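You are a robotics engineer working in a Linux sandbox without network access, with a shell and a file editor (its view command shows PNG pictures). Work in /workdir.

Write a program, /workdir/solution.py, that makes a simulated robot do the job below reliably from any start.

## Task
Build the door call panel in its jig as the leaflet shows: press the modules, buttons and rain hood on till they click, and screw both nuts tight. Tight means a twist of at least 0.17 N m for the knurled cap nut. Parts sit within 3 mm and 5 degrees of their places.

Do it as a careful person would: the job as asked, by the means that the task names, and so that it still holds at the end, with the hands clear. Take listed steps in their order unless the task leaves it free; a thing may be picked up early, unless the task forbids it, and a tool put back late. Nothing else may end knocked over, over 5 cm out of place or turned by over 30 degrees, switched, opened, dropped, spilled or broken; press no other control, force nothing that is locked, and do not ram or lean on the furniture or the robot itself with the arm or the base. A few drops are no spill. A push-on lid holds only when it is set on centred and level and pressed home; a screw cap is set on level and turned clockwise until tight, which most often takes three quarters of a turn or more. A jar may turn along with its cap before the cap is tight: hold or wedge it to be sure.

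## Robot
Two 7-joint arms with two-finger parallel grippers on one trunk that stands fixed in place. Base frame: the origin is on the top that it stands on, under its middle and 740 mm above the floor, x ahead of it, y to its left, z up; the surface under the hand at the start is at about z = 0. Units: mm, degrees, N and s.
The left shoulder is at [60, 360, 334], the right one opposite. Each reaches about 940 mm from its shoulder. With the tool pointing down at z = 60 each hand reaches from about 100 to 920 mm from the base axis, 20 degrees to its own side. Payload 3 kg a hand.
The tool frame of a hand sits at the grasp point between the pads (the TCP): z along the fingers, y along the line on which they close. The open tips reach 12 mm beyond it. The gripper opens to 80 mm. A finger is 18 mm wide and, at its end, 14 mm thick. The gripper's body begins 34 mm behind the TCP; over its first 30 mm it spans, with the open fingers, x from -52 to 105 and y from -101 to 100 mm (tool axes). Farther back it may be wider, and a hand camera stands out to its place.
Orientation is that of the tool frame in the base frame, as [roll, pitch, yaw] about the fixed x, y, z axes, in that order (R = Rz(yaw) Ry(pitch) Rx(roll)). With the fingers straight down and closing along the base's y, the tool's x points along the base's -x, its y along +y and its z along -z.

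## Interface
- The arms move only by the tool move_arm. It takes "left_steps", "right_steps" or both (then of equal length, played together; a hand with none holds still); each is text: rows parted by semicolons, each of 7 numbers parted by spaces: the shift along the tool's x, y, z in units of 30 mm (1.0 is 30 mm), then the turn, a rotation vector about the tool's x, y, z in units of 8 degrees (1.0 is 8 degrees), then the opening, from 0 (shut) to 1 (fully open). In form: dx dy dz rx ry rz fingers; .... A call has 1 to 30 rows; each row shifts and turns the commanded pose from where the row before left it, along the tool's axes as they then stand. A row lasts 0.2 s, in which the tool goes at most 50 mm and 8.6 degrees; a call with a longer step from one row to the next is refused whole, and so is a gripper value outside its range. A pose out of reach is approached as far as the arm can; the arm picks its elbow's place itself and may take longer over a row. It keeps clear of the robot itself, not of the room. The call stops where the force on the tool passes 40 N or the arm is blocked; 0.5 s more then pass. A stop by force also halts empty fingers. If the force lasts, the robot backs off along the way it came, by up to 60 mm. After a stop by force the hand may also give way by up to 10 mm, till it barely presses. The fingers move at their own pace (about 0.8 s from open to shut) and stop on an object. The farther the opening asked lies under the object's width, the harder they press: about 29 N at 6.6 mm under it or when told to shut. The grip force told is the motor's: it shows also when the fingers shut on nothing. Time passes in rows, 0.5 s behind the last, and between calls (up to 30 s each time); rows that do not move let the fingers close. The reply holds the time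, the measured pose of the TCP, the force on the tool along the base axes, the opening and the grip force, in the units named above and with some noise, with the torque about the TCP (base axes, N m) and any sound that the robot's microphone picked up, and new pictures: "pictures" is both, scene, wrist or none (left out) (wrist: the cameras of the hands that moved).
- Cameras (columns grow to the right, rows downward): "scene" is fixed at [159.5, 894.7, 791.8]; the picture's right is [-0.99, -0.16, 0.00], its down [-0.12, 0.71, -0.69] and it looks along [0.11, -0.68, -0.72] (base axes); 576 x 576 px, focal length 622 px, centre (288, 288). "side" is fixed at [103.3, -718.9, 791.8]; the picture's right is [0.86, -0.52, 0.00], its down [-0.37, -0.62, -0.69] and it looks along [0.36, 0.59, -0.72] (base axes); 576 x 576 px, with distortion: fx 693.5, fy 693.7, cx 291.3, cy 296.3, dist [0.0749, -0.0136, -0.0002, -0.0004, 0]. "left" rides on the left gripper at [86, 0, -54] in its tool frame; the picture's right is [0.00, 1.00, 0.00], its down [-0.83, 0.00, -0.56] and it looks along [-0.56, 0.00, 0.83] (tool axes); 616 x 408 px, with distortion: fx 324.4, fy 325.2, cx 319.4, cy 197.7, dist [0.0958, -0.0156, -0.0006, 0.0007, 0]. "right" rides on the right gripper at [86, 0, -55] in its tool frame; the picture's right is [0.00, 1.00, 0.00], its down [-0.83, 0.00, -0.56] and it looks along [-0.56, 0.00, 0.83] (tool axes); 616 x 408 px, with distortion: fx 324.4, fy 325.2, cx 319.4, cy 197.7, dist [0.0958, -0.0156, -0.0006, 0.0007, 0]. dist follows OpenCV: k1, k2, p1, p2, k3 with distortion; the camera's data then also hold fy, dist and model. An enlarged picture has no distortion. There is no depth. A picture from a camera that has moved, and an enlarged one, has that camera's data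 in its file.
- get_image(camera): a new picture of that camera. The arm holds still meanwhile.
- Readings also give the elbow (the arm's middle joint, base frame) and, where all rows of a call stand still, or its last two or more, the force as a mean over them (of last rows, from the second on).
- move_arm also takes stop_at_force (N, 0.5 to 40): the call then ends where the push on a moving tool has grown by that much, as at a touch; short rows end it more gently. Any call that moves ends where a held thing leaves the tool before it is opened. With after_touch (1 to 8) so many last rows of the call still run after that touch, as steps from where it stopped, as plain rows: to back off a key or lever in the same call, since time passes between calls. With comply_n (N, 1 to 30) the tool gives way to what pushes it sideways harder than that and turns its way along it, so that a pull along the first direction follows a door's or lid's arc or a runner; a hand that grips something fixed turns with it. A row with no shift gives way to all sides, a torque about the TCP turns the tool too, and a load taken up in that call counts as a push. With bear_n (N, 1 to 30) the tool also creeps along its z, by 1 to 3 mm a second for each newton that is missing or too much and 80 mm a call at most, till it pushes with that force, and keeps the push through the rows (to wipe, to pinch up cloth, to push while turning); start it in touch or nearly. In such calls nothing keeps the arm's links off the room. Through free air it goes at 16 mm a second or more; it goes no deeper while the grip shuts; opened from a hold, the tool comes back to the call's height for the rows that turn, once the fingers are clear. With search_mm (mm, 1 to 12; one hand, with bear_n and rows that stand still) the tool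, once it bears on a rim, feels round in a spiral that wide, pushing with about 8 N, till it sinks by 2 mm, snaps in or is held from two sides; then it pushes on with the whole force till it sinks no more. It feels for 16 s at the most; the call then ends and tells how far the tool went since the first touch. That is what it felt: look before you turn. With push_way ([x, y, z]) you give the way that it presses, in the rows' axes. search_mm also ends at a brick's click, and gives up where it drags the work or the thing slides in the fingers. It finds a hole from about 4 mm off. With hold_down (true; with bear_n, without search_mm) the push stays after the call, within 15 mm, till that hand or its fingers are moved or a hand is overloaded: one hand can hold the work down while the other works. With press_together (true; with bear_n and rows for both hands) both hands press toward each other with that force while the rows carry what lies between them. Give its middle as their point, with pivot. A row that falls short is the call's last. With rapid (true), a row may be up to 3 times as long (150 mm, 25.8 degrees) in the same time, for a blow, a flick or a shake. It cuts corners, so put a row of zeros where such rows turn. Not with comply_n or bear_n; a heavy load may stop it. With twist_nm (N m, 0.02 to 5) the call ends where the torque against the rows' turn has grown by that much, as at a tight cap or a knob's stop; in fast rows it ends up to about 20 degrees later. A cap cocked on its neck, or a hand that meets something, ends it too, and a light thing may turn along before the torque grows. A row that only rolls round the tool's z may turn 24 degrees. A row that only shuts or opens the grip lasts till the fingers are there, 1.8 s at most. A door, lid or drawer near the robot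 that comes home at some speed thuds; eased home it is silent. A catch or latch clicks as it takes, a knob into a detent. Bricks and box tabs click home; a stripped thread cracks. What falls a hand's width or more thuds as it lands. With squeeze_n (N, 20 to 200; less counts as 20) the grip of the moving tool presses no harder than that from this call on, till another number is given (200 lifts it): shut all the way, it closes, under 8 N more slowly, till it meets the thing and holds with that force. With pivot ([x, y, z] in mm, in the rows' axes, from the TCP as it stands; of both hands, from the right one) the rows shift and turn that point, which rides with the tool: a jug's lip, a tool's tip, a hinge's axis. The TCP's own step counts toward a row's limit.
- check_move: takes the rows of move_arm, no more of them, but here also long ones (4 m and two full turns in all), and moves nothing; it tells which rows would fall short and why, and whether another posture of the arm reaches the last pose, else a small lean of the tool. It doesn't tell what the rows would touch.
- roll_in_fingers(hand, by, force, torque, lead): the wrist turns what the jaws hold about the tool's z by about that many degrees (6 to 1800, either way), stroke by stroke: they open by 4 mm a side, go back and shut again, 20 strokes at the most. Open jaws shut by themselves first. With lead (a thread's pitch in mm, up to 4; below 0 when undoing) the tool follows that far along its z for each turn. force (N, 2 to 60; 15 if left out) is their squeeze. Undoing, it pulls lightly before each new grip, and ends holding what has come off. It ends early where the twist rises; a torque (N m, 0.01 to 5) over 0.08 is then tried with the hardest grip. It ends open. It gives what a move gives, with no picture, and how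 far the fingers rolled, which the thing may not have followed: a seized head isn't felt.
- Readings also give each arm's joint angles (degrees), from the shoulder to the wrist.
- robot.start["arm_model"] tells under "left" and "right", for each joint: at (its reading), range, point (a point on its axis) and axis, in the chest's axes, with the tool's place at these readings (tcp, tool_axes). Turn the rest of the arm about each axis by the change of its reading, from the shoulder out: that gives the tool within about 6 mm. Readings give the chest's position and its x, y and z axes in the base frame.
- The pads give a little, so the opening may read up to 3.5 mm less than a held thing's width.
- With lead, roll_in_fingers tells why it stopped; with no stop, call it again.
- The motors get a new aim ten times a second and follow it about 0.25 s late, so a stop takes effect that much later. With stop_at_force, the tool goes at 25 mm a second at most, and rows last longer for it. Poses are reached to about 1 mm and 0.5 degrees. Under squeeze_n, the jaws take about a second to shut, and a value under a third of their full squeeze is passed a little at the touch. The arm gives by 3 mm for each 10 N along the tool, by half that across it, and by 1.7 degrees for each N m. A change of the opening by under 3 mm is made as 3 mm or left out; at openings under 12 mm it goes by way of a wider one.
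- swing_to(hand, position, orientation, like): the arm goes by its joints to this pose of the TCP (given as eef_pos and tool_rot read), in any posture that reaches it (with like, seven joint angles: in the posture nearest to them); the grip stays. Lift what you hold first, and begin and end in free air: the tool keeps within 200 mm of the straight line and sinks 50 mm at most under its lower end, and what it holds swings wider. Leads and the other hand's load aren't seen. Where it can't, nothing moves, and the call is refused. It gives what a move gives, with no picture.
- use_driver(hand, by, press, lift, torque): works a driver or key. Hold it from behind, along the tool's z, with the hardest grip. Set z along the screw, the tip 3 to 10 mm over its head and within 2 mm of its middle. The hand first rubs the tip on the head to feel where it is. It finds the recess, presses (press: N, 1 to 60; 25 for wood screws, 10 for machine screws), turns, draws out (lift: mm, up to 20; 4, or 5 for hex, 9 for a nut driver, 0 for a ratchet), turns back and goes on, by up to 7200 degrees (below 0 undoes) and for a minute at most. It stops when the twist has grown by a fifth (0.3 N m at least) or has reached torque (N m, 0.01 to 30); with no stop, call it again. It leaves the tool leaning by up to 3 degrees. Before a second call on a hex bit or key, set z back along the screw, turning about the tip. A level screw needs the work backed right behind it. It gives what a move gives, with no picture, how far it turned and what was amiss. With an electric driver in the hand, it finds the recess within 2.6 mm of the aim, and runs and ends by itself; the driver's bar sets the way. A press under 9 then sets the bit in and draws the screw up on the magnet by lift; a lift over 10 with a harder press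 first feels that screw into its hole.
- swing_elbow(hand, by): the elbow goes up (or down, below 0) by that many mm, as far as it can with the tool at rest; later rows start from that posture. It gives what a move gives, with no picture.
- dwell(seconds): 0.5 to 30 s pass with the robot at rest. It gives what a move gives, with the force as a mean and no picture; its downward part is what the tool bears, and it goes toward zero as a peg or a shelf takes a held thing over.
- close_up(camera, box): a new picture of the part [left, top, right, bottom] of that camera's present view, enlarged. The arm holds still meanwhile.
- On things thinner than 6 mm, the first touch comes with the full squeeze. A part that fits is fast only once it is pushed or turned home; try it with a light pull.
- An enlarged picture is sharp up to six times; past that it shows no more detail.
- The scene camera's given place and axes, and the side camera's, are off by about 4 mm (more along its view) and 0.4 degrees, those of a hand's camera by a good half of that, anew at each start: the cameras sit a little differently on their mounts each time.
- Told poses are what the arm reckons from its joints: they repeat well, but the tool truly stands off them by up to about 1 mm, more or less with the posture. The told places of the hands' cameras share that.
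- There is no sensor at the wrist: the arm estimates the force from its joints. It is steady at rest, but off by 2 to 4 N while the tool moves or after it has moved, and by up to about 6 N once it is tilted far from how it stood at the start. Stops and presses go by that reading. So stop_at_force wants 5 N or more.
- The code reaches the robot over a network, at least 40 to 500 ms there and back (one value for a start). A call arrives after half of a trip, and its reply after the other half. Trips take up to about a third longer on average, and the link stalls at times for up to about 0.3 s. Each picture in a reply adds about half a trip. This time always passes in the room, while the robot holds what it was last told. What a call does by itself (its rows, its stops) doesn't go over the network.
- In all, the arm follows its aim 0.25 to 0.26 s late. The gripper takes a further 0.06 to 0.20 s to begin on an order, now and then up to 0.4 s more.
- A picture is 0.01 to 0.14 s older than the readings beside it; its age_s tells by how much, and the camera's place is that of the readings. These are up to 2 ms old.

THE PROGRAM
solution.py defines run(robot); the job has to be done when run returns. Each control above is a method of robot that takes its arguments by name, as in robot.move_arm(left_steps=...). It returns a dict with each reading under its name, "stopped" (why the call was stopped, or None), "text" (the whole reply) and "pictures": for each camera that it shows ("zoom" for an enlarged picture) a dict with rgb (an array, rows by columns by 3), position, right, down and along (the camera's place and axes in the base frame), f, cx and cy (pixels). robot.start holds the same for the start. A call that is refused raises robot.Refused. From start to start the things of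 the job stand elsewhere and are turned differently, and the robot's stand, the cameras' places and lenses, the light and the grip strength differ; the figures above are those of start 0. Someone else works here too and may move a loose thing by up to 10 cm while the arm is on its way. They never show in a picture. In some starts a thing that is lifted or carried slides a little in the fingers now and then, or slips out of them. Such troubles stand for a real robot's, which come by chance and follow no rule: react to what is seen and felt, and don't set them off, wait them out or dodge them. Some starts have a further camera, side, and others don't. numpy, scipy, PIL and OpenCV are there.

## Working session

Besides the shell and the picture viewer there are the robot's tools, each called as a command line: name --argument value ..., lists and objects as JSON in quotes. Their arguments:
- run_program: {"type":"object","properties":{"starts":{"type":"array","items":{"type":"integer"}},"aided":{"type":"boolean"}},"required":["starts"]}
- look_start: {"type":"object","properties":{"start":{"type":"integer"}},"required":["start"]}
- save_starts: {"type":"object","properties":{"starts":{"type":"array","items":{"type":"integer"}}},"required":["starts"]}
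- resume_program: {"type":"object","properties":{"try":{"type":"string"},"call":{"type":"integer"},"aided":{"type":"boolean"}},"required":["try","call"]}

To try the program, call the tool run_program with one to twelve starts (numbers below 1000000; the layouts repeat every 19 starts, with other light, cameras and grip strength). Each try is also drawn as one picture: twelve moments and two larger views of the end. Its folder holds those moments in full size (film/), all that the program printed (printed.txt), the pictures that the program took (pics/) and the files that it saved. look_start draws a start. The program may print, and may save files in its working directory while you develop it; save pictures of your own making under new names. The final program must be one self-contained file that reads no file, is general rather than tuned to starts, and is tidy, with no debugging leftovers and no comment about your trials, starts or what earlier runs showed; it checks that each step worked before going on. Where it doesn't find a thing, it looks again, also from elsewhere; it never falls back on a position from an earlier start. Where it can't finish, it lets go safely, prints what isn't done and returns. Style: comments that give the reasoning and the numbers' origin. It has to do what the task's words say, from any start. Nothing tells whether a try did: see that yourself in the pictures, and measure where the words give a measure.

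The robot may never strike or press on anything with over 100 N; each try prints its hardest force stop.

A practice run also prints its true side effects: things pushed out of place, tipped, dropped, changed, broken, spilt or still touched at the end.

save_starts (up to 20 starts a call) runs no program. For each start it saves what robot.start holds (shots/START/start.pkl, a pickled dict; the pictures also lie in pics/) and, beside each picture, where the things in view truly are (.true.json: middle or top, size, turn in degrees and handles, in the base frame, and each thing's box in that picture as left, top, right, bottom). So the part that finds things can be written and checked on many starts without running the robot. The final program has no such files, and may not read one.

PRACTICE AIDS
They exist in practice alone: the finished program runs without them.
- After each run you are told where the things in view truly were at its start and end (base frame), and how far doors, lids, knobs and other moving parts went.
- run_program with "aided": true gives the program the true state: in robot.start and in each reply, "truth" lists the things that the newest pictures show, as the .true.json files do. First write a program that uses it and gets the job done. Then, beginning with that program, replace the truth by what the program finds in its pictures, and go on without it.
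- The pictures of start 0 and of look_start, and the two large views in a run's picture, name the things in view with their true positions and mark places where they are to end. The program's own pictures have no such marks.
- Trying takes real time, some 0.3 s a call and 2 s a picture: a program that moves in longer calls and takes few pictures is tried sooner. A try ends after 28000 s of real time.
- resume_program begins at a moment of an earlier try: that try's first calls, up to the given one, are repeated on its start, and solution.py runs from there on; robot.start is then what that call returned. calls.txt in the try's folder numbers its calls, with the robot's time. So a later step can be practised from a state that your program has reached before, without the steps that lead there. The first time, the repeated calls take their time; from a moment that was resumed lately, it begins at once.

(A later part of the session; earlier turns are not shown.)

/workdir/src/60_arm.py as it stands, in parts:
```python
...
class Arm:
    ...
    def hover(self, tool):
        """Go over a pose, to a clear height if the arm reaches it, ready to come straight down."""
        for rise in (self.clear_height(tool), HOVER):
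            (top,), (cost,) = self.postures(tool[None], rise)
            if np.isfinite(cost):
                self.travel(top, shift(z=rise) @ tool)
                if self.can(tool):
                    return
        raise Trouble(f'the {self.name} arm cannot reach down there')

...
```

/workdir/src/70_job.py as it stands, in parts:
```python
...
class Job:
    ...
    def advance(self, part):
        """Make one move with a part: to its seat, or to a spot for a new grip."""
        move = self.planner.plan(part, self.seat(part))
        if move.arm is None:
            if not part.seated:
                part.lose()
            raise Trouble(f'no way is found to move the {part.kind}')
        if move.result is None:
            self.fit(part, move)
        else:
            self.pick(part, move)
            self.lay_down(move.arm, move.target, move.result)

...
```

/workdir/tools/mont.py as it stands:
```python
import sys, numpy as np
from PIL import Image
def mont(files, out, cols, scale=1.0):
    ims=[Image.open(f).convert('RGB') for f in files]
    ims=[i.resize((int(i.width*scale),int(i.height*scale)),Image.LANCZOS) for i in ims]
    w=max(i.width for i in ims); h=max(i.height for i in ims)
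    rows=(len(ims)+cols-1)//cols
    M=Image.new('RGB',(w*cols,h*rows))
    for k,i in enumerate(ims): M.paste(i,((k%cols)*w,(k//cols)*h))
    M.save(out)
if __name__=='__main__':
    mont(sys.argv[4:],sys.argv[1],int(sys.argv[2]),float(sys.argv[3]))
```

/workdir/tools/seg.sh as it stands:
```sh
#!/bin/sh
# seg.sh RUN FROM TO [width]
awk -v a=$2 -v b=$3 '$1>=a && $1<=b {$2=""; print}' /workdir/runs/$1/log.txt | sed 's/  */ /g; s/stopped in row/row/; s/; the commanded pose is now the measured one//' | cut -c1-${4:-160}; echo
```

run_program --starts '[3003,3008,3010,3011,3014,3016,3018,3019,3020,3015,3013,3006]' --aided true

```text
start 3003: the program ran to its end; ended at 1816 s after 1111 calls; force stops 2, the hardest at 59 N; side effects: none; picture: runs/038_start3003/film.png
truly, at the start (base frame, mm): panel backplate middle [339.0, 197.0, 21.0], turned -95.0 degrees; long bus board middle [246.0, 518.0, 9.0], turned -19.0 degrees; panel fascia middle [460.0, 156.0, 10.0], turned 97.0 degrees; camera module middle [120.0, -23.0, 13.0], turned 123.0 degrees; speaker module middle [339.0, -88.0, 13.0], turned 51.0 degrees; red flat button middle [372.0, -188.0, 9.0], turned -35.0 degrees; yellow flat button middle [92.0, -154.0, 9.0], turned -126.0 degrees; green flat button middle [485.0, -287.0, 9.0], turned -26.0 degrees; blue flat button middle [305.0, -252.0, 9.0], turned -57.0 degrees; reader module middle [238.0, -162.0, 13.0], turned -54.0 degrees; knurled cap nut middle [238.0, -37.0, 7.0], turned 98.0 degrees; knurled cap nut middle [280.0, -95.0, 7.0], turned 159.0 degrees; rain hood middle [455.0, -220.0, 17.0], turned 174.0 degrees; leaflet middle [642.0, 131.0, 133.0], turned -98.0 degrees; sealed screw tub middle [696.0, -350.0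, 32.0], turned -86.0 degrees; wire reel middle [686.0, -460.0, 24.0], turned -83.0 degrees
truly, at the end (base frame, mm): panel backplate middle [256.0, 149.0, 31.0], turned -90.0 degrees; long bus board middle [257.0, 149.0, 29.0], turned -90.0 degrees; panel fascia middle [257.0, 149.0, 36.0], turned -90.0 degrees; camera module middle [257.0, 247.0, 35.0], turned 89.0 degrees; speaker module middle [257.0, 209.0, 35.0], turned -90.0 degrees; red flat button middle [257.0, 157.0, 35.0], turned -90.0 degrees; yellow flat button middle [257.0, 135.0, 35.0], turned -90.0 degrees; green flat button middle [257.0, 113.0, 35.0], turned 90.0 degrees; blue flat button middle [257.0, 91.0, 35.0], turned -91.0 degrees; reader module middle [256.0, 56.0, 35.0], turned -90.0 degrees; knurled cap nut middle [256.0, 20.0, 52.0], turned -66.0 degrees; knurled cap nut middle [257.0, 278.0, 52.0], turned 29.0 degrees; rain hood middle [257.0, 267.0, 54.0], turned -90.0 degrees
The panel is built.

start 3008: the program ran to its end; ended at 1552 s after 978 calls; force stops 1, the hardest at 43 N; side effects: none; picture: runs/038_start3008/film.png
truly, at the start (base frame, mm): panel backplate middle [344.0, 181.0, 21.0], turned -88.0 degrees; long bus board middle [357.0, 591.0, 9.0], turned 127.0 degrees; panel fascia middle [439.0, 266.0, 10.0], turned 87.0 degrees; camera module middle [300.0, -125.0, 13.0], turned 167.0 degrees; speaker module middle [400.0, -5.0, 13.0], turned -120.0 degrees; red flat button middle [246.0, -73.0, 9.0], turned 115.0 degrees; yellow flat button middle [304.0, -58.0, 9.0], turned -18.0 degrees; green flat button middle [368.0, -145.0, 9.0], turned 98.0 degrees; blue flat button middle [493.0, -303.0, 9.0], turned 33.0 degrees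; reader module middle [187.0, -62.0, 13.0], turned 76.0 degrees; knurled cap nut middle [374.0, -213.0, 7.0], turned -174.0 degrees; knurled cap nut middle [454.0, 47.0, 7.0], turned 1.0 degrees; rain hood middle [450.0, -202.0, 17.0], turned 116.0 degrees; leaflet middle [656.0, 157.0, 133.0], turned -84.0 degrees; sealed screw tub middle [696.0, -350.0, 32.0], turned -86.0 degrees; wire reel middle [686.0, -460.0, 24.0], turned -83.0 degrees
truly, at the end (base frame, mm): panel backplate middle [256.0, 150.0, 31.0], turned -90.0 degrees; long bus board middle [257.0, 149.0, 29.0], turned -90.0 degrees; panel fascia middle [257.0, 149.0, 36.0], turned -90.0 degrees; camera module middle [257.0, 247.0, 35.0], turned 90.0 degrees; speaker module middle [257.0, 209.0, 35.0], turned 90.0 degrees; red flat button middle [257.0, 157.0, 35.0], turned -90.0 degrees; yellow flat button middle [257.0, 135.0, 35.0], turned -90.0 degrees; green flat button middle [257.0, 113.0, 35.0], turned -90.0 degrees; blue flat button middle [257.0, 91.0, 35.0], turned 90.0 degrees; reader module middle [257.0, 56.0, 35.0], turned 90.0 degrees; knurled cap nut middle [256.0, 279.0, 52.0], turned 155.0 degrees; knurled cap nut middle [256.0, 21.0, 52.0], turned -78.0 degrees; rain hood middle [257.0, 267.0, 54.0], turned -90.0 degrees
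The panel is built.

start 3010: the program ran to its end; ended at 1891 s after 968 calls; force stops 0; side effects: none; picture: runs/038_start3010/film.png
truly, at the start (base frame, mm): panel backplate middle [354.0, 300.0, 21.0], turned -96.0 degrees; long bus board middle [246.0, 691.0, 9.0], turned -9.0 degrees; panel fascia middle [447.0, 261.0, 10.0], turned -93.0 degrees; camera module middle [386.0, -52.0, 13.0], turned 78.0 degrees; speaker module middle [532.0, 88.0, 13.0], turned -166.0 degrees; red flat button middle [305.0, -99.0, 9.0], turned 58.0 degrees; yellow flat button middle [108.0, -218.0, 9.0], turned 135.0 degrees; green flat button middle [294.0, -31.0, 9.0], turned -50.0 degrees; blue flat button middle [132.0, 108.0, 9.0], turned 66.0 degrees; reader module middle [395.0, 7.0, 13.0], turned 73.0 degrees; knurled cap nut middle [199.0, 131.0, 7.0], turned -62.0 degrees; knurled cap nut middle [645.0, 70.0, 7.0], turned 42.0 degrees; rain hood middle [367.0, -230.0, 17.0], turned -63.0 degrees; leaflet middle [641.0, 348.0, 133.0], turned -79.0 degrees; sealed screw tub middle [696.0, -250.0, 32.0], turned -86.0 degrees; wire reel middle [686.0, -360.0, 24.0], turned -83.0 degrees
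truly, at the end (base frame, mm): panel backplate middle [257.0, 250.0, 31.0], turned -90.0 degrees; long bus board middle [257.0, 251.0, 29.0], turned -90.0 degrees; panel fascia middle [257.0, 251.0, 36.0], turned -90.0 degrees; camera module middle [257.0, 349.0, 35.0], turned 90.0 degrees; speaker module middle [257.0, 311.0, 35.0], turned -90.0 degrees; red flat button middle [257.0, 259.0, 35.0], turned 90.0 degrees; yellow flat button middle [257.0, 237.0, 35.0], turned -90.0 degrees; green flat button middle [257.0, 215.0, 35.0], turned -91.0 degrees; blue flat button middle [257.0, 193.0, 35.0], turned -90.0 degrees; reader module middle [257.0, 158.0, 35.0], turned 90.0 degrees; knurled cap nut middle [401.0, 32.0, 7.0], turned 9.0 degrees; knurled cap nut middle [645.0, 70.0, 7.0], turned 42.0 degrees; rain hood middle [367.0, -230.0, 17.0], turned -63.0 degrees
Giving up: the nut could not be fitted.
Not done: nut, nut, hood.

start 3011: the program ran to its end; ended at 1944 s after 1110 calls; force stops 2, the hardest at 40 N; side effects: none; picture: runs/038_start3011/film.png
truly, at the start (base frame, mm): panel backplate middle [346.0, 123.0, 21.0], turned -93.0 degrees; long bus board middle [365.0, 414.0, 9.0], turned 4.0 degrees; panel fascia middle [436.0, 92.0, 10.0], turned -95.0 degrees; camera module middle [188.0, -112.0, 13.0], turned -124.0 degrees; speaker module middle [282.0, -123.0, 13.0], turned 99.0 degrees; red flat button middle [163.0, 120.0, 9.0], turned 141.0 degrees; yellow flat button middle [334.0, -329.0, 9.0], turned 43.0 degrees; green flat button middle [186.0, 11.0, 9.0], turned -43.0 degrees; blue flat button middle [212.0, -242.0, 9.0], turned -92.0 degrees; reader module middle [329.0, -185.0, 13.0], turned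 -169.0 degrees; knurled cap nut middle [432.0, -126.0, 7.0], turned 157.0 degrees; knurled cap nut middle [47.0, -91.0, 7.0], turned 42.0 degrees; rain hood middle [423.0, -245.0, 17.0], turned 84.0 degrees; leaflet middle [612.0, 172.0, 133.0], turned -88.0 degrees; wire reel middle [686.0, -460.0, 24.0], turned -83.0 degrees; sealed screw tub middle [696.0, -350.0, 32.0], turned -86.0 degrees
truly, at the end (base frame, mm): panel backplate middle [256.0, 150.0, 31.0], turned -90.0 degrees; long bus board middle [256.0, 151.0, 29.0], turned -90.0 degrees; panel fascia middle [257.0, 151.0, 36.0], turned -90.0 degrees; camera module middle [257.0, 249.0, 35.0], turned 90.0 degrees; speaker module middle [257.0, 211.0, 35.0], turned 90.0 degrees; red flat button middle [256.0, 159.0, 35.0], turned 90.0 degrees; yellow flat button middle [256.0, 137.0, 35.0], turned 90.0 degrees; green flat button middle [256.0, 115.0, 35.0], turned 90.0 degrees; blue flat button middle [256.0, 93.0, 35.0], turned 90.0 degrees; reader module middle [256.0, 58.0, 35.0], turned 90.0 degrees; knurled cap nut middle [257.0, 279.0, 52.0], turned -166.0 degrees; knurled cap nut middle [255.0, 21.0, 52.0], turned 129.0 degrees; rain hood middle [257.0, 269.0, 54.0], turned -90.0 degrees
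The panel is built.

start 3014: the program ran to its end; ended at 1940 s after 1179 calls; force stops 0; side effects: none; picture: runs/038_start3014/film.png
truly, at the start (base frame, mm): panel backplate middle [344.0, 217.0, 21.0], turned -85.0 degrees; long bus board middle [434.0, 500.0, 9.0], turned 159.0 degrees; panel fascia middle [484.0, 178.0, 10.0], turned -79.0 degrees; camera module middle [134.0, 57.0, 13.0], turned -91.0 degrees; speaker module middle [261.0, 2.0, 13.0], turned 32.0 degrees; red flat button middle [336.0, -157.0, 9.0], turned -85.0 degrees; yellow flat button middle [455.0, -99.0, 9.0], turned 154.0 degrees; green flat button middle [56.0, 112.0, 9.0], turned -89.0 degrees; blue flat button middle [373.0, -74.0, 9.0], turned 64.0 degrees; reader module middle [367.0, -11.0, 13.0], turned 72.0 degrees; knurled cap nut middle [197.0, -137.0, 7.0], turned 161.0 degrees; knurled cap nut middle [467.0, -4.0, 7.0], turned -24.0 degrees; rain hood middle [591.0, -170.0, 17.0], turned 177.0 degrees; leaflet middle [665.0, 200.0, 133.0], turned -91.0 degrees; sealed screw tub middle [696.0, -300.0, 32.0], turned -86.0 degrees; wire reel middle [686.0, -410.0, 24.0], turned -83.0 degrees
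truly, at the end (base frame, mm): panel backplate middle [256.0, 200.0, 31.0], turned -90.0 degrees; long bus board middle [256.0, 200.0, 29.0], turned -90.0 degrees; panel fascia middle [257.0, 200.0, 36.0], turned -90.0 degrees; camera module middle [256.0, 298.0, 35.0], turned 90.0 degrees; speaker module middle [256.0, 260.0, 35.0], turned 90.0 degrees; red flat button middle [256.0, 208.0, 35.0], turned -90.0 degrees; yellow flat button middle [256.0, 186.0, 35.0], turned 90.0 degrees; green flat button middle [256.0, 164.0, 35.0], turned -90.0 degrees; blue flat button middle [256.0, 142.0, 35.0], turned 90.0 degrees; reader module middle [256.0, 107.0, 35.0], turned 90.0 degrees; knurled cap nut middle [256.0, 71.0, 52.0], turned -109.0 degrees; knurled cap nut middle [256.0, 329.0, 52.0], turned 41.0 degrees; rain hood middle [256.0, 317.0, 54.0], turned -90.0 degrees
The panel is built.

start 3016: the program ran to its end; ended at 1903 s after 1262 calls; force stops 0; side effects: none; picture: runs/038_start3016/film.png
truly, at the start (base frame, mm): panel backplate middle [354.0, 267.0, 21.0], turned -91.0 degrees; long bus board middle [389.0, 636.0, 9.0], turned 93.0 degrees; panel fascia middle [451.0, 274.0, 10.0], turned -94.0 degrees; camera module middle [470.0, 49.0, 13.0], turned -66.0 degrees; speaker module middle [519.0, -55.0, 13.0], turned 95.0 degrees; red flat button middle [427.0, 1.0, 9.0], turned 91.0 degrees; yellow flat button middle [330.0, -11.0, 9.0], turned -102.0 degrees; green flat button middle [209.0, -7.0, 9.0], turned 171.0 degrees; blue flat button middle [212.0, -156.0, 9.0], turned 104.0 degrees; reader module middle [337.0, -179.0, 13.0], turned 28.0 degrees; knurled cap nut middle [523.0, -143.0, 7.0], turned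 -18.0 degrees; knurled cap nut middle [349.0, -99.0, 7.0], turned -106.0 degrees; rain hood middle [177.0, -229.0, 17.0], turned 66.0 degrees; leaflet middle [658.0, 133.0, 133.0], turned -88.0 degrees; sealed screw tub middle [696.0, -250.0, 32.0], turned -86.0 degrees; wire reel middle [686.0, -360.0, 24.0], turned -83.0 degrees
truly, at the end (base frame, mm): panel backplate middle [256.0, 251.0, 31.0], turned -90.0 degrees; long bus board middle [257.0, 250.0, 29.0], turned -90.0 degrees; panel fascia middle [257.0, 251.0, 36.0], turned -90.0 degrees; camera module middle [257.0, 348.0, 35.0], turned -90.0 degrees; speaker module middle [257.0, 310.0, 35.0], turned -90.0 degrees; red flat button middle [257.0, 258.0, 35.0], turned 90.0 degrees; yellow flat button middle [257.0, 236.0, 35.0], turned 90.0 degrees; green flat button middle [257.0, 214.0, 35.0], turned 90.0 degrees; blue flat button middle [256.0, 192.0, 35.0], turned 90.0 degrees; reader module middle [256.0, 157.0, 35.0], turned -90.0 degrees; knurled cap nut middle [256.0, 122.0, 52.0], turned -139.0 degrees; knurled cap nut middle [256.0, 380.0, 52.0], turned 124.0 degrees; rain hood middle [257.0, 368.0, 54.0], turned -90.0 degrees
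The panel is built.

start 3018: the program ran to its end; ended at 2178 s after 1362 calls; force stops 0; side effects: none; picture: runs/038_start3018/film.png
truly, at the start (base frame, mm): panel backplate middle [361.0, 207.0, 21.0], turned -95.0 degrees; long bus board middle [346.0, 639.0, 9.0], turned 23.0 degrees; panel fascia middle [441.0, 260.0, 10.0], turned -89.0 degrees; camera module middle [257.0, 7.0, 13.0], turned 180.0 degrees; speaker module middle [197.0, -206.0, 13.0], turned -96.0 degrees; red flat button middle [496.0, 256.0, 9.0], turned 7.0 degrees; yellow flat button middle [299.0, -148.0, 9.0], turned -168.0 degrees; green flat button middle [498.0, 136.0, 9.0], turned 106.0 degrees; blue flat button middle [106.0, 17.0, 9.0], turned -38.0 degrees; reader module middle [107.0, -139.0, 13.0], turned 99.0 degrees; knurled cap nut middle [495.0, -97.0, 7.0], turned -178.0 degrees; knurled cap nut middle [388.0, -137.0, 7.0], turned 128.0 degrees; rain hood middle [427.0, 5.0, 17.0], turned -45.0 degrees; leaflet middle [635.0, 253.0, 133.0], turned -91.0 degrees; sealed screw tub middle [696.0, -250.0, 32.0], turned -86.0 degrees; wire reel middle [686.0, -360.0, 24.0], turned -83.0 degrees
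truly, at the end (base frame, mm): panel backplate middle [256.0, 251.0, 31.0], turned -90.0 degrees; long bus board middle [255.0, 250.0, 29.0], turned -90.0 degrees; panel fascia middle [256.0, 250.0, 36.0], turned -90.0 degrees; camera module middle [256.0, 348.0, 35.0], turned -89.0 degrees; speaker module middle [256.0, 310.0, 35.0], turned -90.0 degrees; red flat button middle [256.0, 258.0, 35.0], turned 90.0 degrees; yellow flat button middle [255.0, 236.0, 35.0], turned -90.0 degrees; green flat button middle [255.0, 214.0, 35.0], turned -90.0 degrees; blue flat button middle [255.0, 192.0, 35.0], turned 90.0 degrees; reader module middle [255.0, 157.0, 35.0], turned 90.0 degrees; knurled cap nut middle [255.0, 122.0, 52.0], turned 107.0 degrees; knurled cap nut middle [257.0, 380.0, 52.0], turned -134.0 degrees; rain hood middle [256.0, 368.0, 54.0], turned -90.0 degrees
The panel is built.

start 3019: the program ran to its end; ended at 1669 s after 1005 calls; force stops 0; side effects: none; picture: runs/038_start3019/film.png
truly, at the start (base frame, mm): panel backplate middle [326.0, 310.0, 21.0], turned -90.0 degrees; long bus board middle [196.0, 511.0, 9.0], turned -169.0 degrees; panel fascia middle [431.0, 350.0, 10.0], turned -77.0 degrees; camera module middle [264.0, 47.0, 13.0], turned 149.0 degrees; speaker module middle [329.0, -198.0, 13.0], turned 44.0 degrees; red flat button middle [455.0, -147.0, 9.0], turned 12.0 degrees; yellow flat button middle [176.0, 83.0, 9.0], turned -4.0 degrees; green flat button middle [343.0, -75.0, 9.0], turned 0.0 degrees; blue flat button middle [173.0, -21.0, 9.0], turned 126.0 degrees; reader module middle [399.0, 73.0, 13.0], turned -115.0 degrees; knurled cap nut middle [193.0, 206.0, 7.0],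 turned 49.0 degrees; knurled cap nut middle [97.0, -11.0, 7.0], turned -42.0 degrees; rain hood middle [411.0, -49.0, 17.0], turned -100.0 degrees; leaflet middle [636.0, 133.0, 133.0], turned -87.0 degrees
truly, at the end (base frame, mm): panel backplate middle [257.0, 250.0, 31.0], turned -90.0 degrees; long bus board middle [257.0, 250.0, 29.0], turned -90.0 degrees; panel fascia middle [257.0, 250.0, 36.0], turned -90.0 degrees; camera module middle [257.0, 348.0, 35.0], turned -90.0 degrees; speaker module middle [257.0, 310.0, 35.0], turned -90.0 degrees; red flat button middle [257.0, 258.0, 35.0], turned 90.0 degrees; yellow flat button middle [257.0, 236.0, 35.0], turned -90.0 degrees; green flat button middle [257.0, 214.0, 35.0], turned -90.0 degrees; blue flat button middle [257.0, 192.0, 35.0], turned -89.0 degrees; reader module middle [257.0, 157.0, 35.0], turned 90.0 degrees; knurled cap nut middle [193.0, 206.0, 7.0], turned 49.0 degrees; knurled cap nut middle [97.0, -11.0, 7.0], turned -42.0 degrees; rain hood middle [411.0, -49.0, 17.0], turned -100.0 degrees
Giving up: the nut could not be fitted.
Not done: nut, nut, hood.

start 3020: the program ran to its end; ended at 1962 s after 1180 calls; force stops 0; side effects: none; picture: runs/038_start3020/film.png
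truly, at the start (base frame, mm): panel backplate middle [345.0, 41.0, 21.0], turned -96.0 degrees; long bus board middle [322.0, 329.0, 9.0], turned -51.0 degrees; panel fascia middle [456.0, 91.0, 10.0], turned -89.0 degrees; camera module middle [460.0, -260.0, 13.0], turned 108.0 degrees; speaker module middle [363.0, -207.0, 13.0], turned 60.0 degrees; red flat button middle [487.0, -194.0, 9.0], turned -22.0 degrees; yellow flat button middle [432.0, -330.0, 9.0], turned 47.0 degrees; green flat button middle [173.0, -79.0, 9.0], turned 138.0 degrees; blue flat button middle [431.0, -190.0, 9.0], turned 97.0 degrees; reader module middle [489.0, -110.0, 13.0], turned 141.0 degrees; knurled cap nut middle [279.0, -226.0, 7.0], turned -1.0 degrees; knurled cap nut middle [359.0, -431.0, 7.0], turned 85.0 degrees; rain hood middle [70.0, -211.0, 17.0], turned 42.0 degrees; leaflet middle [666.0, 24.0, 133.0], turned -93.0 degrees; sealed screw tub middle [696.0, -450.0, 32.0], turned -86.0 degrees
truly, at the end (base frame, mm): panel backplate middle [256.0, 49.0, 31.0], turned -90.0 degrees; long bus board middle [256.0, 49.0, 29.0], turned -90.0 degrees; panel fascia middle [255.0, 49.0, 36.0], turned -90.0 degrees; camera module middle [256.0, 147.0, 35.0], turned -90.0 degrees; speaker module middle [256.0, 109.0, 35.0], turned 90.0 degrees; red flat button middle [256.0, 57.0, 35.0], turned -90.0 degrees; yellow flat button middle [256.0, 35.0, 35.0], turned -90.0 degrees; green flat button middle [256.0, 13.0, 35.0], turned -90.0 degrees; blue flat button middle [256.0, -9.0, 35.0], turned -90.0 degrees; reader module middle [256.0, -44.0, 35.0], turned 90.0 degrees; knurled cap nut middle [256.0, 178.0, 52.0], turned 14.0 degrees; knurled cap nut middle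 [256.0, -80.0, 52.0], turned 158.0 degrees; rain hood middle [256.0, 167.0, 54.0], turned -90.0 degrees
The panel is built.

start 3015: the program ran to its end; ended at 2129 s after 1311 calls; force stops 0; side effects: none; picture: runs/038_start3015/film.png
truly, at the start (base frame, mm): panel backplate middle [310.0, 254.0, 21.0], turned -90.0 degrees; long bus board middle [252.0, 504.0, 9.0], turned -172.0 degrees; panel fascia middle [393.0, 213.0, 10.0], turned -87.0 degrees; camera module middle [271.0, -162.0, 13.0], turned -72.0 degrees; speaker module middle [286.0, -99.0, 13.0], turned -179.0 degrees; red flat button middle [322.0, -229.0, 9.0], turned -152.0 degrees; yellow flat button middle [489.0, -201.0, 9.0], turned 63.0 degrees; green flat button middle [242.0, -37.0, 9.0], turned 94.0 degrees; blue flat button middle [307.0, 14.0, 9.0], turned -26.0 degrees; reader module middle [439.0, -278.0, 13.0], turned 25.0 degrees; knurled cap nut middle [218.0, -174.0, 7.0], turned -149.0 degrees; knurled cap nut middle [524.0, -66.0, 7.0], turned -148.0 degrees; rain hood middle [369.0, -143.0, 17.0], turned -88.0 degrees; leaflet middle [606.0, 205.0, 133.0], turned -91.0 degrees; sealed screw tub middle [646.0, -300.0, 32.0], turned -86.0 degrees; wire reel middle [636.0, -410.0, 24.0], turned -83.0 degrees
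truly, at the end (base frame, mm): panel backplate middle [207.0, 199.0, 31.0], turned -90.0 degrees; long bus board middle [207.0, 199.0, 29.0], turned -90.0 degrees; panel fascia middle [207.0, 199.0, 36.0], turned -90.0 degrees; camera module middle [207.0, 297.0, 35.0], turned -89.0 degrees; speaker module middle [207.0, 259.0, 35.0], turned 90.0 degrees; red flat button middle [207.0, 207.0, 35.0], turned -92.0 degrees; yellow flat button middle [207.0, 185.0, 35.0], turned 90.0 degrees; green flat button middle [207.0, 163.0, 35.0], turned -90.0 degrees; blue flat button middle [207.0, 141.0, 35.0], turned 90.0 degrees; reader module middle [207.0, 106.0, 35.0], turned 90.0 degrees; knurled cap nut middle [207.0, 328.0, 52.0], turned 39.0 degrees; knurled cap nut middle [207.0, 70.0, 52.0], turned -101.0 degrees; rain hood middle [207.0, 317.0, 55.0], turned -90.0 degrees
Giving up: the hood could not be fitted.
Not done: hood.

start 3013: the program ran to its end; ended at 313 s after 218 calls; force stops 0; side effects: none; picture: runs/038_start3013/film.png
truly, at the start (base frame, mm): panel backplate middle [354.0, 289.0, 21.0], turned -81.0 degrees; long bus board middle [347.0, 644.0, 9.0], turned 122.0 degrees; panel fascia middle [458.0, 318.0, 10.0], turned -86.0 degrees; camera module middle [119.0, -60.0, 13.0], turned 154.0 degrees; speaker module middle [220.0, -208.0, 13.0], turned 130.0 degrees; red flat button middle [544.0, -138.0, 9.0], turned 0.0 degrees; yellow flat button middle [378.0, -25.0, 9.0], turned 23.0 degrees; green flat button middle [173.0, 6.0, 9.0], turned -91.0 degrees; blue flat button middle [383.0, 41.0, 9.0], turned -20.0 degrees; reader module middle [462.0, -12.0, 13.0], turned 5.0 degrees; knurled cap nut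 middle [316.0, 94.0, 7.0], turned 108.0 degrees; knurled cap nut middle [477.0, -212.0, 7.0], turned -102.0 degrees; rain hood middle [322.0, -179.0, 17.0], turned -154.0 degrees; leaflet middle [645.0, 235.0, 133.0], turned -94.0 degrees; sealed screw tub middle [696.0, -250.0, 32.0], turned -86.0 degrees; wire reel middle [686.0, -360.0, 24.0], turned -83.0 degrees
truly, at the end (base frame, mm): panel backplate middle [277.0, 262.0, 39.0], turned -88.0 degrees; long bus board middle [347.0, 644.0, 9.0], turned 122.0 degrees; panel fascia middle [458.0, 318.0, 10.0], turned -86.0 degrees; camera module middle [119.0, -60.0, 13.0], turned 154.0 degrees; speaker module middle [220.0, -208.0, 13.0], turned 130.0 degrees; red flat button middle [544.0, -138.0, 9.0], turned 0.0 degrees; yellow flat button middle [378.0, -25.0, 9.0], turned 23.0 degrees; green flat button middle [173.0, 6.0, 9.0], turned -91.0 degrees; blue flat button middle [383.0, 41.0, 9.0], turned -20.0 degrees; reader module middle [462.0, -12.0, 13.0], turned 5.0 degrees; knurled cap nut middle [316.0, 94.0, 7.0], turned 108.0 degrees; knurled cap nut middle [477.0, -212.0, 7.0], turned -102.0 degrees; rain hood middle [322.0, -179.0, 17.0], turned -154.0 degrees
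Giving up: the backplate could not be fitted.
Not done: backplate, board, camera, speaker, red, yellow, green, blue, reader, fascia, nut, nut, hood.

start 3006: the program ran to its end; ended at 2691 s after 1304 calls; force stops 0; side effects: none; picture: runs/038_start3006/film.png
truly, at the start (base frame, mm): panel backplate middle [356.0, 270.0, 21.0], turned -88.0 degrees; long bus board middle [169.0, 540.0, 9.0], turned -116.0 degrees; panel fascia middle [435.0, 274.0, 10.0], turned -88.0 degrees; camera module middle [513.0, -26.0, 13.0], turned 7.0 degrees; speaker module middle [205.0, -93.0, 13.0], turned -92.0 degrees; red flat button middle [155.0, 136.0, 9.0], turned -134.0 degrees; yellow flat button middle [440.0, -92.0, 9.0], turned 39.0 degrees; green flat button middle [517.0, 101.0, 9.0], turned 161.0 degrees; blue flat button middle [142.0, 36.0, 9.0], turned 104.0 degrees; reader module middle [407.0, 65.0, 13.0], turned -173.0 degrees; knurled cap nut middle [38.0, -77.0, 7.0], turned 85.0 degrees; knurled cap nut middle [373.0, 8.0, 7.0], turned 46.0 degrees; rain hood middle [415.0, -176.0, 17.0], turned 96.0 degrees; leaflet middle [643.0, 365.0, 133.0], turned -97.0 degrees; sealed screw tub middle [696.0, -250.0, 32.0], turned -86.0 degrees; wire reel middle [686.0, -360.0, 24.0], turned -83.0 degrees
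truly, at the end (base frame, mm): panel backplate middle [256.0, 249.0, 31.0], turned -90.0 degrees; long bus board middle [257.0, 249.0, 29.0], turned -90.0 degrees; panel fascia middle [257.0, 249.0, 36.0], turned -90.0 degrees; camera module middle [257.0, 347.0, 35.0], turned 91.0 degrees; speaker module middle [257.0, 309.0, 35.0], turned 90.0 degrees; red flat button middle [257.0, 257.0, 35.0], turned -90.0 degrees; yellow flat button middle [257.0, 235.0, 35.0], turned -90.0 degrees; green flat button middle [257.0, 213.0, 35.0], turned 91.0 degrees; blue flat button middle [257.0, 191.0, 35.0], turned 90.0 degrees; reader module middle [257.0, 156.0, 35.0], turned 90.0 degrees; knurled cap nut middle [38.0, -77.0, 7.0], turned 85.0 degrees; knurled cap nut middle [257.0, 378.0, 52.0], turned 118.0 degrees; rain hood middle [415.0, -176.0, 17.0], turned 96.0 degrees
Giving up: the nut could not be fitted.
Not done: nut, hood.
```

```bash
cd /workdir; for s in 3010 3019 3006 3015 3013; do d=runs/038_start$s; echo "== $s"; awk '/PLAN/{p=$4; pl=$0} /TROUBLE/{s=$0; gsub(/ +/," ",s); sub(/ [0-9.]+ TROUBLE the/,"",s); printf "%s;", s} END{print ""}' $d/log.txt | sed 's/cannot reach down there/NR/g; s/no way is found to move the/NOWAY/g' | cut -c1-700; done; for s in 3010 3019 3006; do echo "== $s"; grep "PLAN nut" runs/038_start$s/log.txt | cut -c1-130 | sed 's/  */ /g' | tail -19 | head -5; done
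```

```text
== 3010
 201 camera does not go onto its seat; 668 hand met something over the nut; 669 1143.7 TROUBLE NOWAY nut; 690 1180.3 TROUBLE NOWAY nut; 695 1186.1 TROUBLE NOWAY nut; 700 1191.9 TROUBLE NOWAY nut; 704 1196.6 TROUBLE NOWAY nut; 708 1201.4 TROUBLE NOWAY nut; 758 nut slipped out of the fingers; 778 nut is not where it was; 798 nut is not where it was; 817 nut is not where it was; 836 nut is not where it was; 856 nut is not where it was; 877 nut is not where it was; 898 nut is not where it was; 917 nut is not where it was; 937 nut is not where it was; 958 nut is not where it was; 959 nut could not be fitted;
== 3019
 75 backplate slipped out of the fingers; 99 146.4 TROUBLE NOWAY backplate; 169 board is not where it was; 353 speaker does not show in the fingers as it should; 421 speaker does not go onto its seat; 890 1456.2 TROUBLE NOWAY nut; 899 1471.7 TROUBLE NOWAY nut; 905 1482.6 TROUBLE NOWAY nut; 911 1492.8 TROUBLE NOWAY nut; 917 1503.5 TROUBLE NOWAY nut; 923 1514.4 TROUBLE NOWAY nut; 929 1525.2 TROUBLE NOWAY nut; 935 1536.0 TROUBLE NOWAY nut; 941 1546.7 TROUBLE NOWAY nut; 947 1557.7 TROUBLE NOWAY nut; 953 1568.4 TROUBLE NOWAY nut; 959 1579.2 TROUBLE NOWAY nut; 965 1590.3 TROUBLE NOWAY nut; 971 1601.3 TROUBLE NOWAY nut; 977 1612.2 TROUBLE NOWAY nut; 983 1623.4 TROUBLE NOWAY nut; 989 1634.2 TROUBLE 
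== 3006
 211 camera is not home yet; 225 camera is not home yet; 513 fingers did not close on the green as planned; 528 green is not where it was; 635 blue slipped out of the fingers;1017 left arm has no clear way;1033 left arm has no clear way;1045 left arm has no clear way;1063 left arm has no clear way;1073 left arm has no clear way;1093 left arm has no clear way;1113 left arm has no clear way;1131 left arm has no clear way;1146 left arm has no clear way;1159 left arm has no clear way;1171 left arm has no clear way;1187 left arm has no clear way;1203 left arm has no clear way;1218 left arm has no clear way;1230 left arm has no clear way;1247 left arm has no clear way;1268 left arm has no clear wa
== 3015
 301 camera does not go onto its seat; 348 camera is not home yet; 375 speaker is not where it was;1296 hood is not home yet;1296 2102.3 TROUBLE NOWAY hood;1296 2102.3 TROUBLE NOWAY hood;1296 2102.3 TROUBLE NOWAY hood;1296 2102.3 TROUBLE NOWAY hood;1296 2102.3 TROUBLE NOWAY hood;1296 2102.3 TROUBLE NOWAY hood;1296 2102.3 TROUBLE NOWAY hood;1296 2102.3 TROUBLE NOWAY hood;1296 2102.3 TROUBLE NOWAY hood;1296 2102.3 TROUBLE NOWAY hood;1296 2102.3 TROUBLE NOWAY hood;1296 2102.3 TROUBLE NOWAY hood;1296 2102.3 TROUBLE NOWAY hood;1296 2102.3 TROUBLE NOWAY hood;1296 2102.3 TROUBLE NOWAY hood;1296 2102.3 TROUBLE NOWAY hood;1296 2102.3 TROUBLE NOWAY hood;1296 hood could not be fitted;
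== 3013
 79 backplate slipped out of the fingers; 141 205.3 TROUBLE NOWAY backplate; 157 236.1 TROUBLE NOWAY backplate; 168 249.4 TROUBLE NOWAY backplate; 171 253.8 TROUBLE NOWAY backplate; 174 257.1 TROUBLE NOWAY backplate; 177 261.2 TROUBLE NOWAY backplate; 180 264.5 TROUBLE NOWAY backplate; 183 267.9 TROUBLE NOWAY backplate; 186 271.1 TROUBLE NOWAY backplate; 189 274.3 TROUBLE NOWAY backplate; 192 277.5 TROUBLE NOWAY backplate; 194 279.8 TROUBLE NOWAY backplate; 197 283.0 TROUBLE NOWAY backplate; 200 286.3 TROUBLE NOWAY backplate; 203 289.6 TROUBLE NOWAY backplate; 206 292.8 TROUBLE NOWAY backplate; 209 296.0 TROUBLE NOWAY backplate; 209 backplate could not be fitted;
== 3010
 638 1070.3 PLAN nut cpu 94 right cost 10.2 w 23 lean 0/0 G 0.0 -0.0 18.0 180.0 0.0 -60.0 -> seat
 669 1143.7 PLAN nut cpu 96
 690 1180.3 PLAN nut cpu 97
 695 1186.1 PLAN nut cpu 99
 700 1191.9 PLAN nut cpu 101
== 3019
 890 1456.2 PLAN nut cpu 99
 899 1471.7 PLAN nut cpu 105
 905 1482.6 PLAN nut cpu 111
 911 1492.8 PLAN nut cpu 117
 917 1503.5 PLAN nut cpu 123
== 3006
 804 1416.2 PLAN nut cpu 109 right cost 7.8 w 23 lean 0/0 G -0.0 -0.0 18.0 180.0 0.0 60.0 -> seat
 980 1745.4 PLAN nut cpu 134 left cost 8.1 w 23 lean -15/-15 G 2.7 -1.6 17.8 180.0 15.0 -30.0 -> seat
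1017 1831.6 PLAN nut cpu 157 left cost 8.4 w 23 lean -15/-15 G 1.6 -2.7 17.8 180.0 15.0 -60.0 -> seat
1033 1872.2 PLAN nut cpu 183 left cost 9.0 w 23 lean -15/-15 G 2.7 -1.6 17.8 180.0 15.0 -30.0 -> seat
1045 1911.8 PLAN nut cpu 214 left cost 9.4 w 23 lean -15/-15 G 1.6 -2.7 17.8 180.0 15.0 -60.0 -> seat
```

```bash
cd /workdir; tools/seg.sh 038_start3010 638 800 150 | grep -v "NOWAY\|no way\|PLAN nut cpu [0-9]*$"; tools/seg.sh 038_start3013 60 160 150;  tools/seg.sh 038_start3019 60 125 150; tools/seg.sh 038_start3006 980 1033 200
```

```text
638 fit view_seat panel sup 0.73 by [-0.18 -0.08 0.85 0.02 -0.00 -0.01] 257.9 250.2 10.9 0.0 0.0 -90.2
638 fit check_seat fascia sup 0.81 by [-0.17 0.27 -0.36 0.26 0.02 0.04] 257.7 250.4 26.5 -0.0 0.3 -90.1
638 fit check_seat fascia sup 0.80 by [-0.16 0.26 -5.35 0.26 -0.01 0.04] 257.7 250.4 26.5 0.0 0.3 -90.1
638 CHECK fascia miss 1.0 [-0.27 -0.17 -0.36 -0.02 0.26 0.04] [257.0, 251.0, 36.0] -90.0 0
638 PLAN nut cpu 94 right cost 10.2 w 23 lean 0/0 G 0.0 -0.0 18.0 180.0 0.0 -60.0 -> seat
652 fit view_seat panel sup 0.64 by [-0.01 0.67 1.03 -0.01 0.00 -0.15] 257.9 250.8 11.0 -0.0 -0.0 -90.3
665 fit reach nut sup 0.76 by [1.76 -2.04 -0.07 0.00 -0.00 0.68] 200.4 130.7 -0.1 0.0 0.0 47.2
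668 TROUBLE the hand met something over the nut
690 identify 49 0.63 nut 199.5 129.7 -0.0 0.0 0.0 44.9 | 0.33 hood
695 identify 49 0.62 nut 199.5 129.9 -0.0 0.0 0.0 45.1 | 0.34 hood
700 identify 49 0.64 nut 199.5 129.9 -0.0 0.0 0.0 45.4 | 0.32 hood
704 identify 49 0.62 nut 199.5 129.9 -0.0 0.0 0.0 46.5 | 0.32 hood
708 identify 49 0.60 nut 199.5 129.9 -0.0 0.0 0.0 45.4 | 0.32 hood
712 identify 49 0.64 nut 199.5 129.8 -0.0 0.0 0.0 49.6 | 0.31 hood
712 PLAN nut cpu 134 right cost 9.3 w 23 lean 0/0 G 0.0 -0.0 18.0 180.0 0.0 120.0 -> seat
733 fit view_seat panel sup 0.64 by [-0.13 0.07 1.08 -0.01 0.00 -0.03] 257.7 250.9 11.1 -0.0 -0.0 -90.3
746 fit reach nut sup 0.81 by [0.82 0.86 -0.03 -0.00 -0.00 0.83] 200.3 130.7 -0.1 0.0 0.0 50.4
750 grip r z 17.7 F [0.6, 1.5, 2.8] M [-0.05, 0.02, 0.03] o 22.9 37.3
758 travel r z 177.8 F [-2.1, 2.3, 2.7] M [0.0, -0.42, -0.03] o 0.0 28.5 STOP heard: thud stopped (right hand): the held thing left the tool
758 TROUBLE the nut slipped out of the fingers
765 identify 49 0.58 nut 400.2 33.5 0.1 -0.0 0.0 99.6 | 0.37 hood
765 PLAN nut cpu 166 right cost 8.5 w 23 lean 0/0 G 0.0 -0.0 18.0 180.0 0.0 -60.0 -> seat
771 fit view_seat panel sup 0.64 by [-0.06 0.17 1.04 -0.01 0.00 -0.03] 257.7 251.1 11.0 -0.0 -0.0 -90.4
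778 fit reach nut sup 0.38 by [1.53 -2.42 0.09 0.00 0.00 0.02] 401.7 31.0 0.1 0.0 -0.0 99.6
778 TROUBLE the nut is not where it was
786 identify 49 0.66 nut 400.2 34.2 0.1 -0.0 -0.0 15.7 | 0.41 hood
786 PLAN nut cpu 203 right cost 8.5 w 23 lean 0/0 G 0.0 -0.0 18.0 180.0 0.0 -60.0 -> seat
792 fit view_seat panel sup 0.66 by [-0.01 -0.15 1.11 -0.00 0.00 0.05] 257.7 250.9 11.1 -0.0 -0.0 -90.3
798 fit reach nut sup 0.37 by [1.37 -1.64 -0.03 -0.00 0.00 0.29] 401.5 32.6 0.0 -0.0 0.0 16.0
798 TROUBLE the nut is not where it was

61 identify 49 0.71 green 172.9 19.0 9.2 -23.9 90.0 -114.6 | 0.38 camera
63 identify 49 0.69 camera 119.5 -59.1 0.3 -0.0 0.0 154.0 | 0.40 hood
63 PLAN backplate cpu 14 right cost 0.9 w 48 lean 0/0 G -0.0 0.0 16.0 180.0 0.0 0.0 -> seat
69 fit view_seat panel sup 0.87 by [0.81 2.38 -0.17 0.03 0.01 0.25] 255.7 251.9 -0.2 -0.0 0.0 -89.9
73 fit reach backplate sup 0.80 by [-0.96 1.20 -1.36 -0.03 -0.01 0.18] 353.4 290.6 0.5 0.0 -0.1 -81.1
77 grip r z 16.6 F [1.2, 0.9, 0.4] M [0.18, 0.12, -0.02] o 47.7 39.8
79 travel r z 86.4 F [-0.7, -1.0, -0.3] M [0.01, -0.14, 0.05] o 26.5 0.1 STOP stopped (right hand): the held thing left the tool
79 TROUBLE the backplate slipped out of the fingers
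98 identify 49 0.39 backplate 281.9 213.2 43.0 180.0 -0.0 87.9
102 identify 85 0.53 backplate 283.8 217.4 23.9 89.4 0.0 91.5
106 identify 62 0.51 backplate 282.1 243.0 24.0 -90.0 -0.0 -88.5
137 fit chart_mat leaflet sup 0.61 by [6.57 0.87 1.52 -0.00 -0.15 -0.79] 651.6 235.9 1.5 0.1 0.0 -94.8
137 identify 124 0.40 backplate 680.1 820.2 -0.4 0.1 -0.0 79.5
137 identify 91 0.35 backplate 281.9 288.4 0.2 -0.0 -0.0 89.2
137 identify 176 0.30 backplate 699.1 -242.8 0.1 0.0 -0.0 -119.4
137 identify 39 0.43 backplate 283.6 200.3 0.3 0.1 0.1 -87.1
141 identify 38 0.61 backplate 285.6 191.2 24.0 -90.0 0.0 -88.7
141 PLAN backplate cpu 18
141 TROUBLE no way is found to move the backplate
157 identify 156 0.68 backplate 285.7 218.9 24.2 -90.2 -0.0 -88.5
157 PLAN backplate cpu 19
157 TROUBLE no way is found to move the backplate
160 identify 147 0.52 backplate 281.9 214.6 23.9 90.1 0.0 89.5

60 identify 49 0.68 nut 193.9 206.5 0.1 0.0 0.0 -9.9 | 0.42 yellow
60 PLAN backplate cpu 14 right cost 2.7 w 48 lean 0/0 G -0.0 0.0 24.0 180.0 0.0 0.0 -> seat
66 fit view_seat panel sup 0.90 by [-0.01 2.41 -0.54 0.04 0.01 -0.06] 255.5 252.3 -0.5 -0.0 0.0 -90.1
70 fit reach backplate sup 0.73 by [-2.03 -0.30 -0.90 -0.07 -0.02 -0.14] 326.0 310.9 0.2 -0.0 0.2 -90.4
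74 grip r z 24.5 F [-0.4, 0.4, 2.2] M [-0.2, 0.06, -0.13] o 47.1 39.3
75 rise r z 94.7 F [0.6, -0.2, 0.5] M [0.06, 0.0, -0.45] o 30.8 0.1 STOP row 5 (right hand): the held thing left the tool
75 TROUBLE the backplate slipped out of the fingers
96 identify 221 0.55 backplate 329.2 311.1 -0.4 0.1 -0.0 -91.0
99 identify 176 0.72 backplate 328.0 310.0 43.0 -180.0 0.0 -90.3
99 PLAN backplate cpu 23
99 TROUBLE no way is found to move the backplate
102 identify 223 0.57 backplate 328.8 311.3 -0.2 0.1 0.1 -89.2
102 PLAN backplate cpu 24 right cost 4.9 w 48 lean 0/0 G -0.0 0.0 24.0 180.0 0.0 0.0 -> seat
125 fit view_seat panel sup 0.90 by [0.21 -0.10 -0.75 0.04 0.01 -0.05] 255.7 252.2 -0.8 -0.0 0.0 -90.1

980 fit view_seat panel sup 0.69 by [-0.52 -0.59 1.90 0.01 -0.01 -0.15] 257.5 249.6 11.9 0.0 0.0 -89.9
980 fit check_seat nut sup 0.72 by [-0.57 0.44 0.07 3.32 -1.97 -0.24] 256.6 379.5 47.5 3.3 -2.0 -0.2
980 fit check_seat nut sup 0.70 by [-0.04 0.96 -4.03 3.96 -2.40 -2.62] 257.2 380.0 48.4 4.0 -2.3 -2.6
980 CHECK nut miss 1.3 [-0.44 -0.57 0.07 2.00 3.31 -0.25] [257.0, 378.0, 52.0] 118.0 0
980 PLAN nut cpu 134 left cost 8.1 w 23 lean -15/-15 G 2.7 -1.6 17.8 180.0 15.0 -30.0 -> seat
1004 fit view_seat panel sup 0.66 by [-1.02 -1.15 0.42 -0.00 -0.00 0.08] 256.5 248.4 10.4 0.0 -0.0 -89.8
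1006 REFUSED swing_to it found no way there; nothing moved [ 93. 17. -1. 138. 12. 39. -162.] from [ 70. 6. 0. 150. 10. 38. -165.] other [-154. 12. -4. 108. 1. 60. -46.]
1006 random_route left 13 [ 70. 6. 0. 150. 10. 38. -165.] [ 93. 17. -1. 138. 12. 39. -162.] [ 3. 13.]
1014 REFUSED swing_to it found no way there; nothing moved [ 92. 15. -0. 138. 10. 43. -143.] from [ 76. 10. -1. 128. 17. 48. -113.] other [-154. 12. -4. 108. 1. 60. -46.]
1014 random_route left 7 [ 76. 10. -1. 128. 17. 48. -113.] [ 93. 17. -1. 138. 12. 39. -162.] [ 3. 13.]
1017 REFUSED swing_to it found no way there; nothing moved [ 93. 17. -1. 138. 12. 39. -162.] from [ 75. -11. -11. 148. 37. 36. -203.] other [-154. 12. -4. 108. 1. 60. -46.]
1017 TROUBLE the left arm has no clear way
1017 PLAN nut cpu 157 left cost 8.4 w 23 lean -15/-15 G 1.6 -2.7 17.8 180.0 15.0 -60.0 -> seat
1021 fit view_seat panel sup 0.65 by [0.00 0.27 0.63 -0.00 -0.00 0.06] 256.5 248.7 10.6 0.0 -0.0 -89.7
1023 REFUSED swing_to it found no way there; nothing moved [ 93. 17. 0. 137. -0. 41. -181.] from [ 70. 6. 2. 150. 3. 39. -173.] other [-154. 12. -4. 108. 1. 60. -46.]
1023 random_route left 8 [ 70. 6. 2. 150. 3. 39. -173.] [ 93. 17. 0. 137. -0. 41. -181.] [ 3. 13.]
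1027 REFUSED swing_to it found no way there; nothing moved [ 93. 17. 0. 137. -0. 41. -181.] from [ 73. 4. 4. 144. 16. 40. -147.] other [-154. 12. -4. 108. 1. 60. -46.]
1027 random_route left 7 [ 73. 4. 4. 144. 16. 40. -147.] [ 93. 17. 0. 137. -0. 41. -181.] [ 3. 13.]
1033 REFUSED swing_to it found no way there; nothing moved [ 93. 17. 0. 137. -0. 41. -181.] from [ 71. 13. -8. 145. -2. 10. -200.] other [-154. 12. -4. 108. 1. 60. -46.]
1033 TROUBLE the left arm has no clear way
1033 PLAN nut cpu 183 left cost 9.0 w 23 lean -15/-15 G 2.7 -1.6 17.8 180.0 15.0 -30.0 -> seat
```

```bash
cd /workdir/runs; python3 ../tools/mont.py /tmp/m.png 3 0.7 038_start3010/o066*take* 038_start3010/o0690_id* 038_start3010/o0778_take* 038_start3013/o0141_id* 038_start3013/o0157_id* 038_start3019/o0099_id*
```

```text
Traceback (most recent call last):
  File "/workdir/runs/../tools/mont.py", line 12, in <module>
    mont(sys.argv[4:],sys.argv[1],int(sys.argv[2]),float(sys.argv[3]))
    ~~~~^^^^^^^^^^^^^^^^^^^^^^^^^^^^^^^^^^^^^^^^^^^^^^^^^^^^^^^^^^^^^^
  File "/workdir/runs/../tools/mont.py", line 4, in mont
    ims=[Image.open(f).convert('RGB') for f in files]
         ~~~~~~~~~~^^^
FileNotFoundError: [Errno 2] No such file or directory: '038_start3010/o066*take*'
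```

View /tmp/m.png

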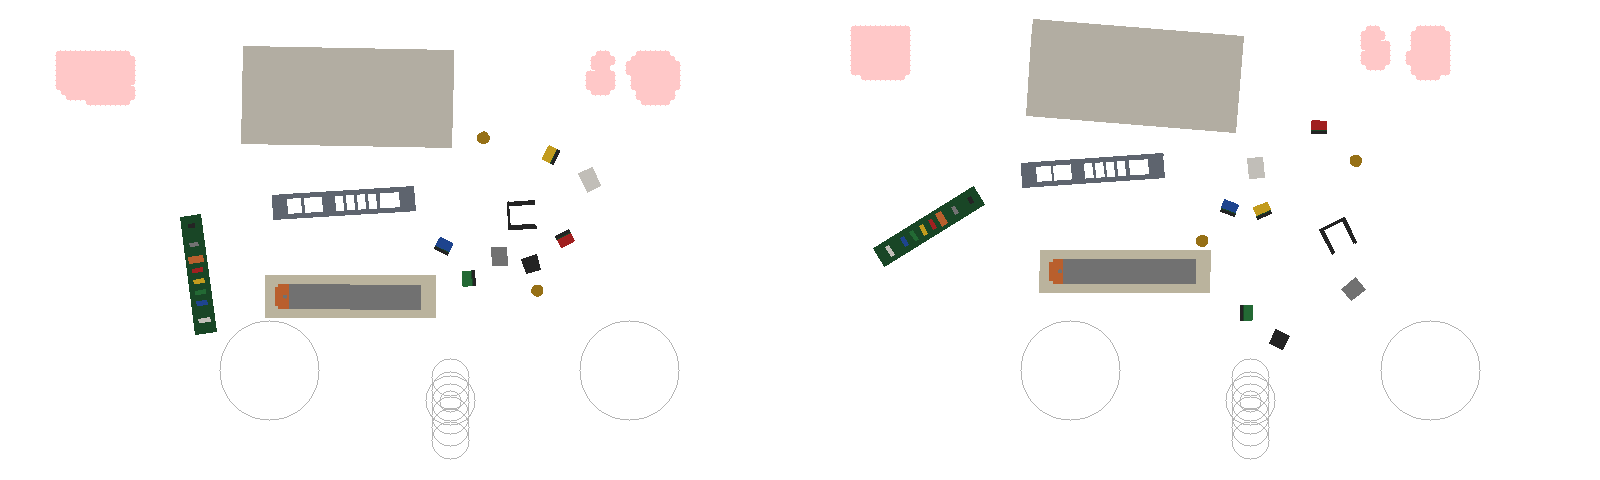

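```bash
cd /workdir/runs; python3 ../tools/mont.py /tmp/m.png 3 0.7 038_start3010/o0665_reach* 038_start3010/o0765_id* 038_start3010/o0778_reach* 038_start3013/o0157_id* 038_start3019/o0099_id* 038_start3019/o0890_* 2>&1 | tail -1 || true; ls 038_start3019/o089* 038_start3013/film | head -20
```

```text
038_start3019/o0890_check_seat_fascia.jpg
038_start3019/o0890_view_seat_panel.jpg
038_start3019/o0899_id_nut.jpg

038_start3013/film:
00_0s.png
01_21s.png
02_46s.png
03_64s.png
04_82s.png
05_102s.png
06_132s.png
07_157s.png
08_186s.png
09_221s.png
10_274s.png
11_313s.png
```

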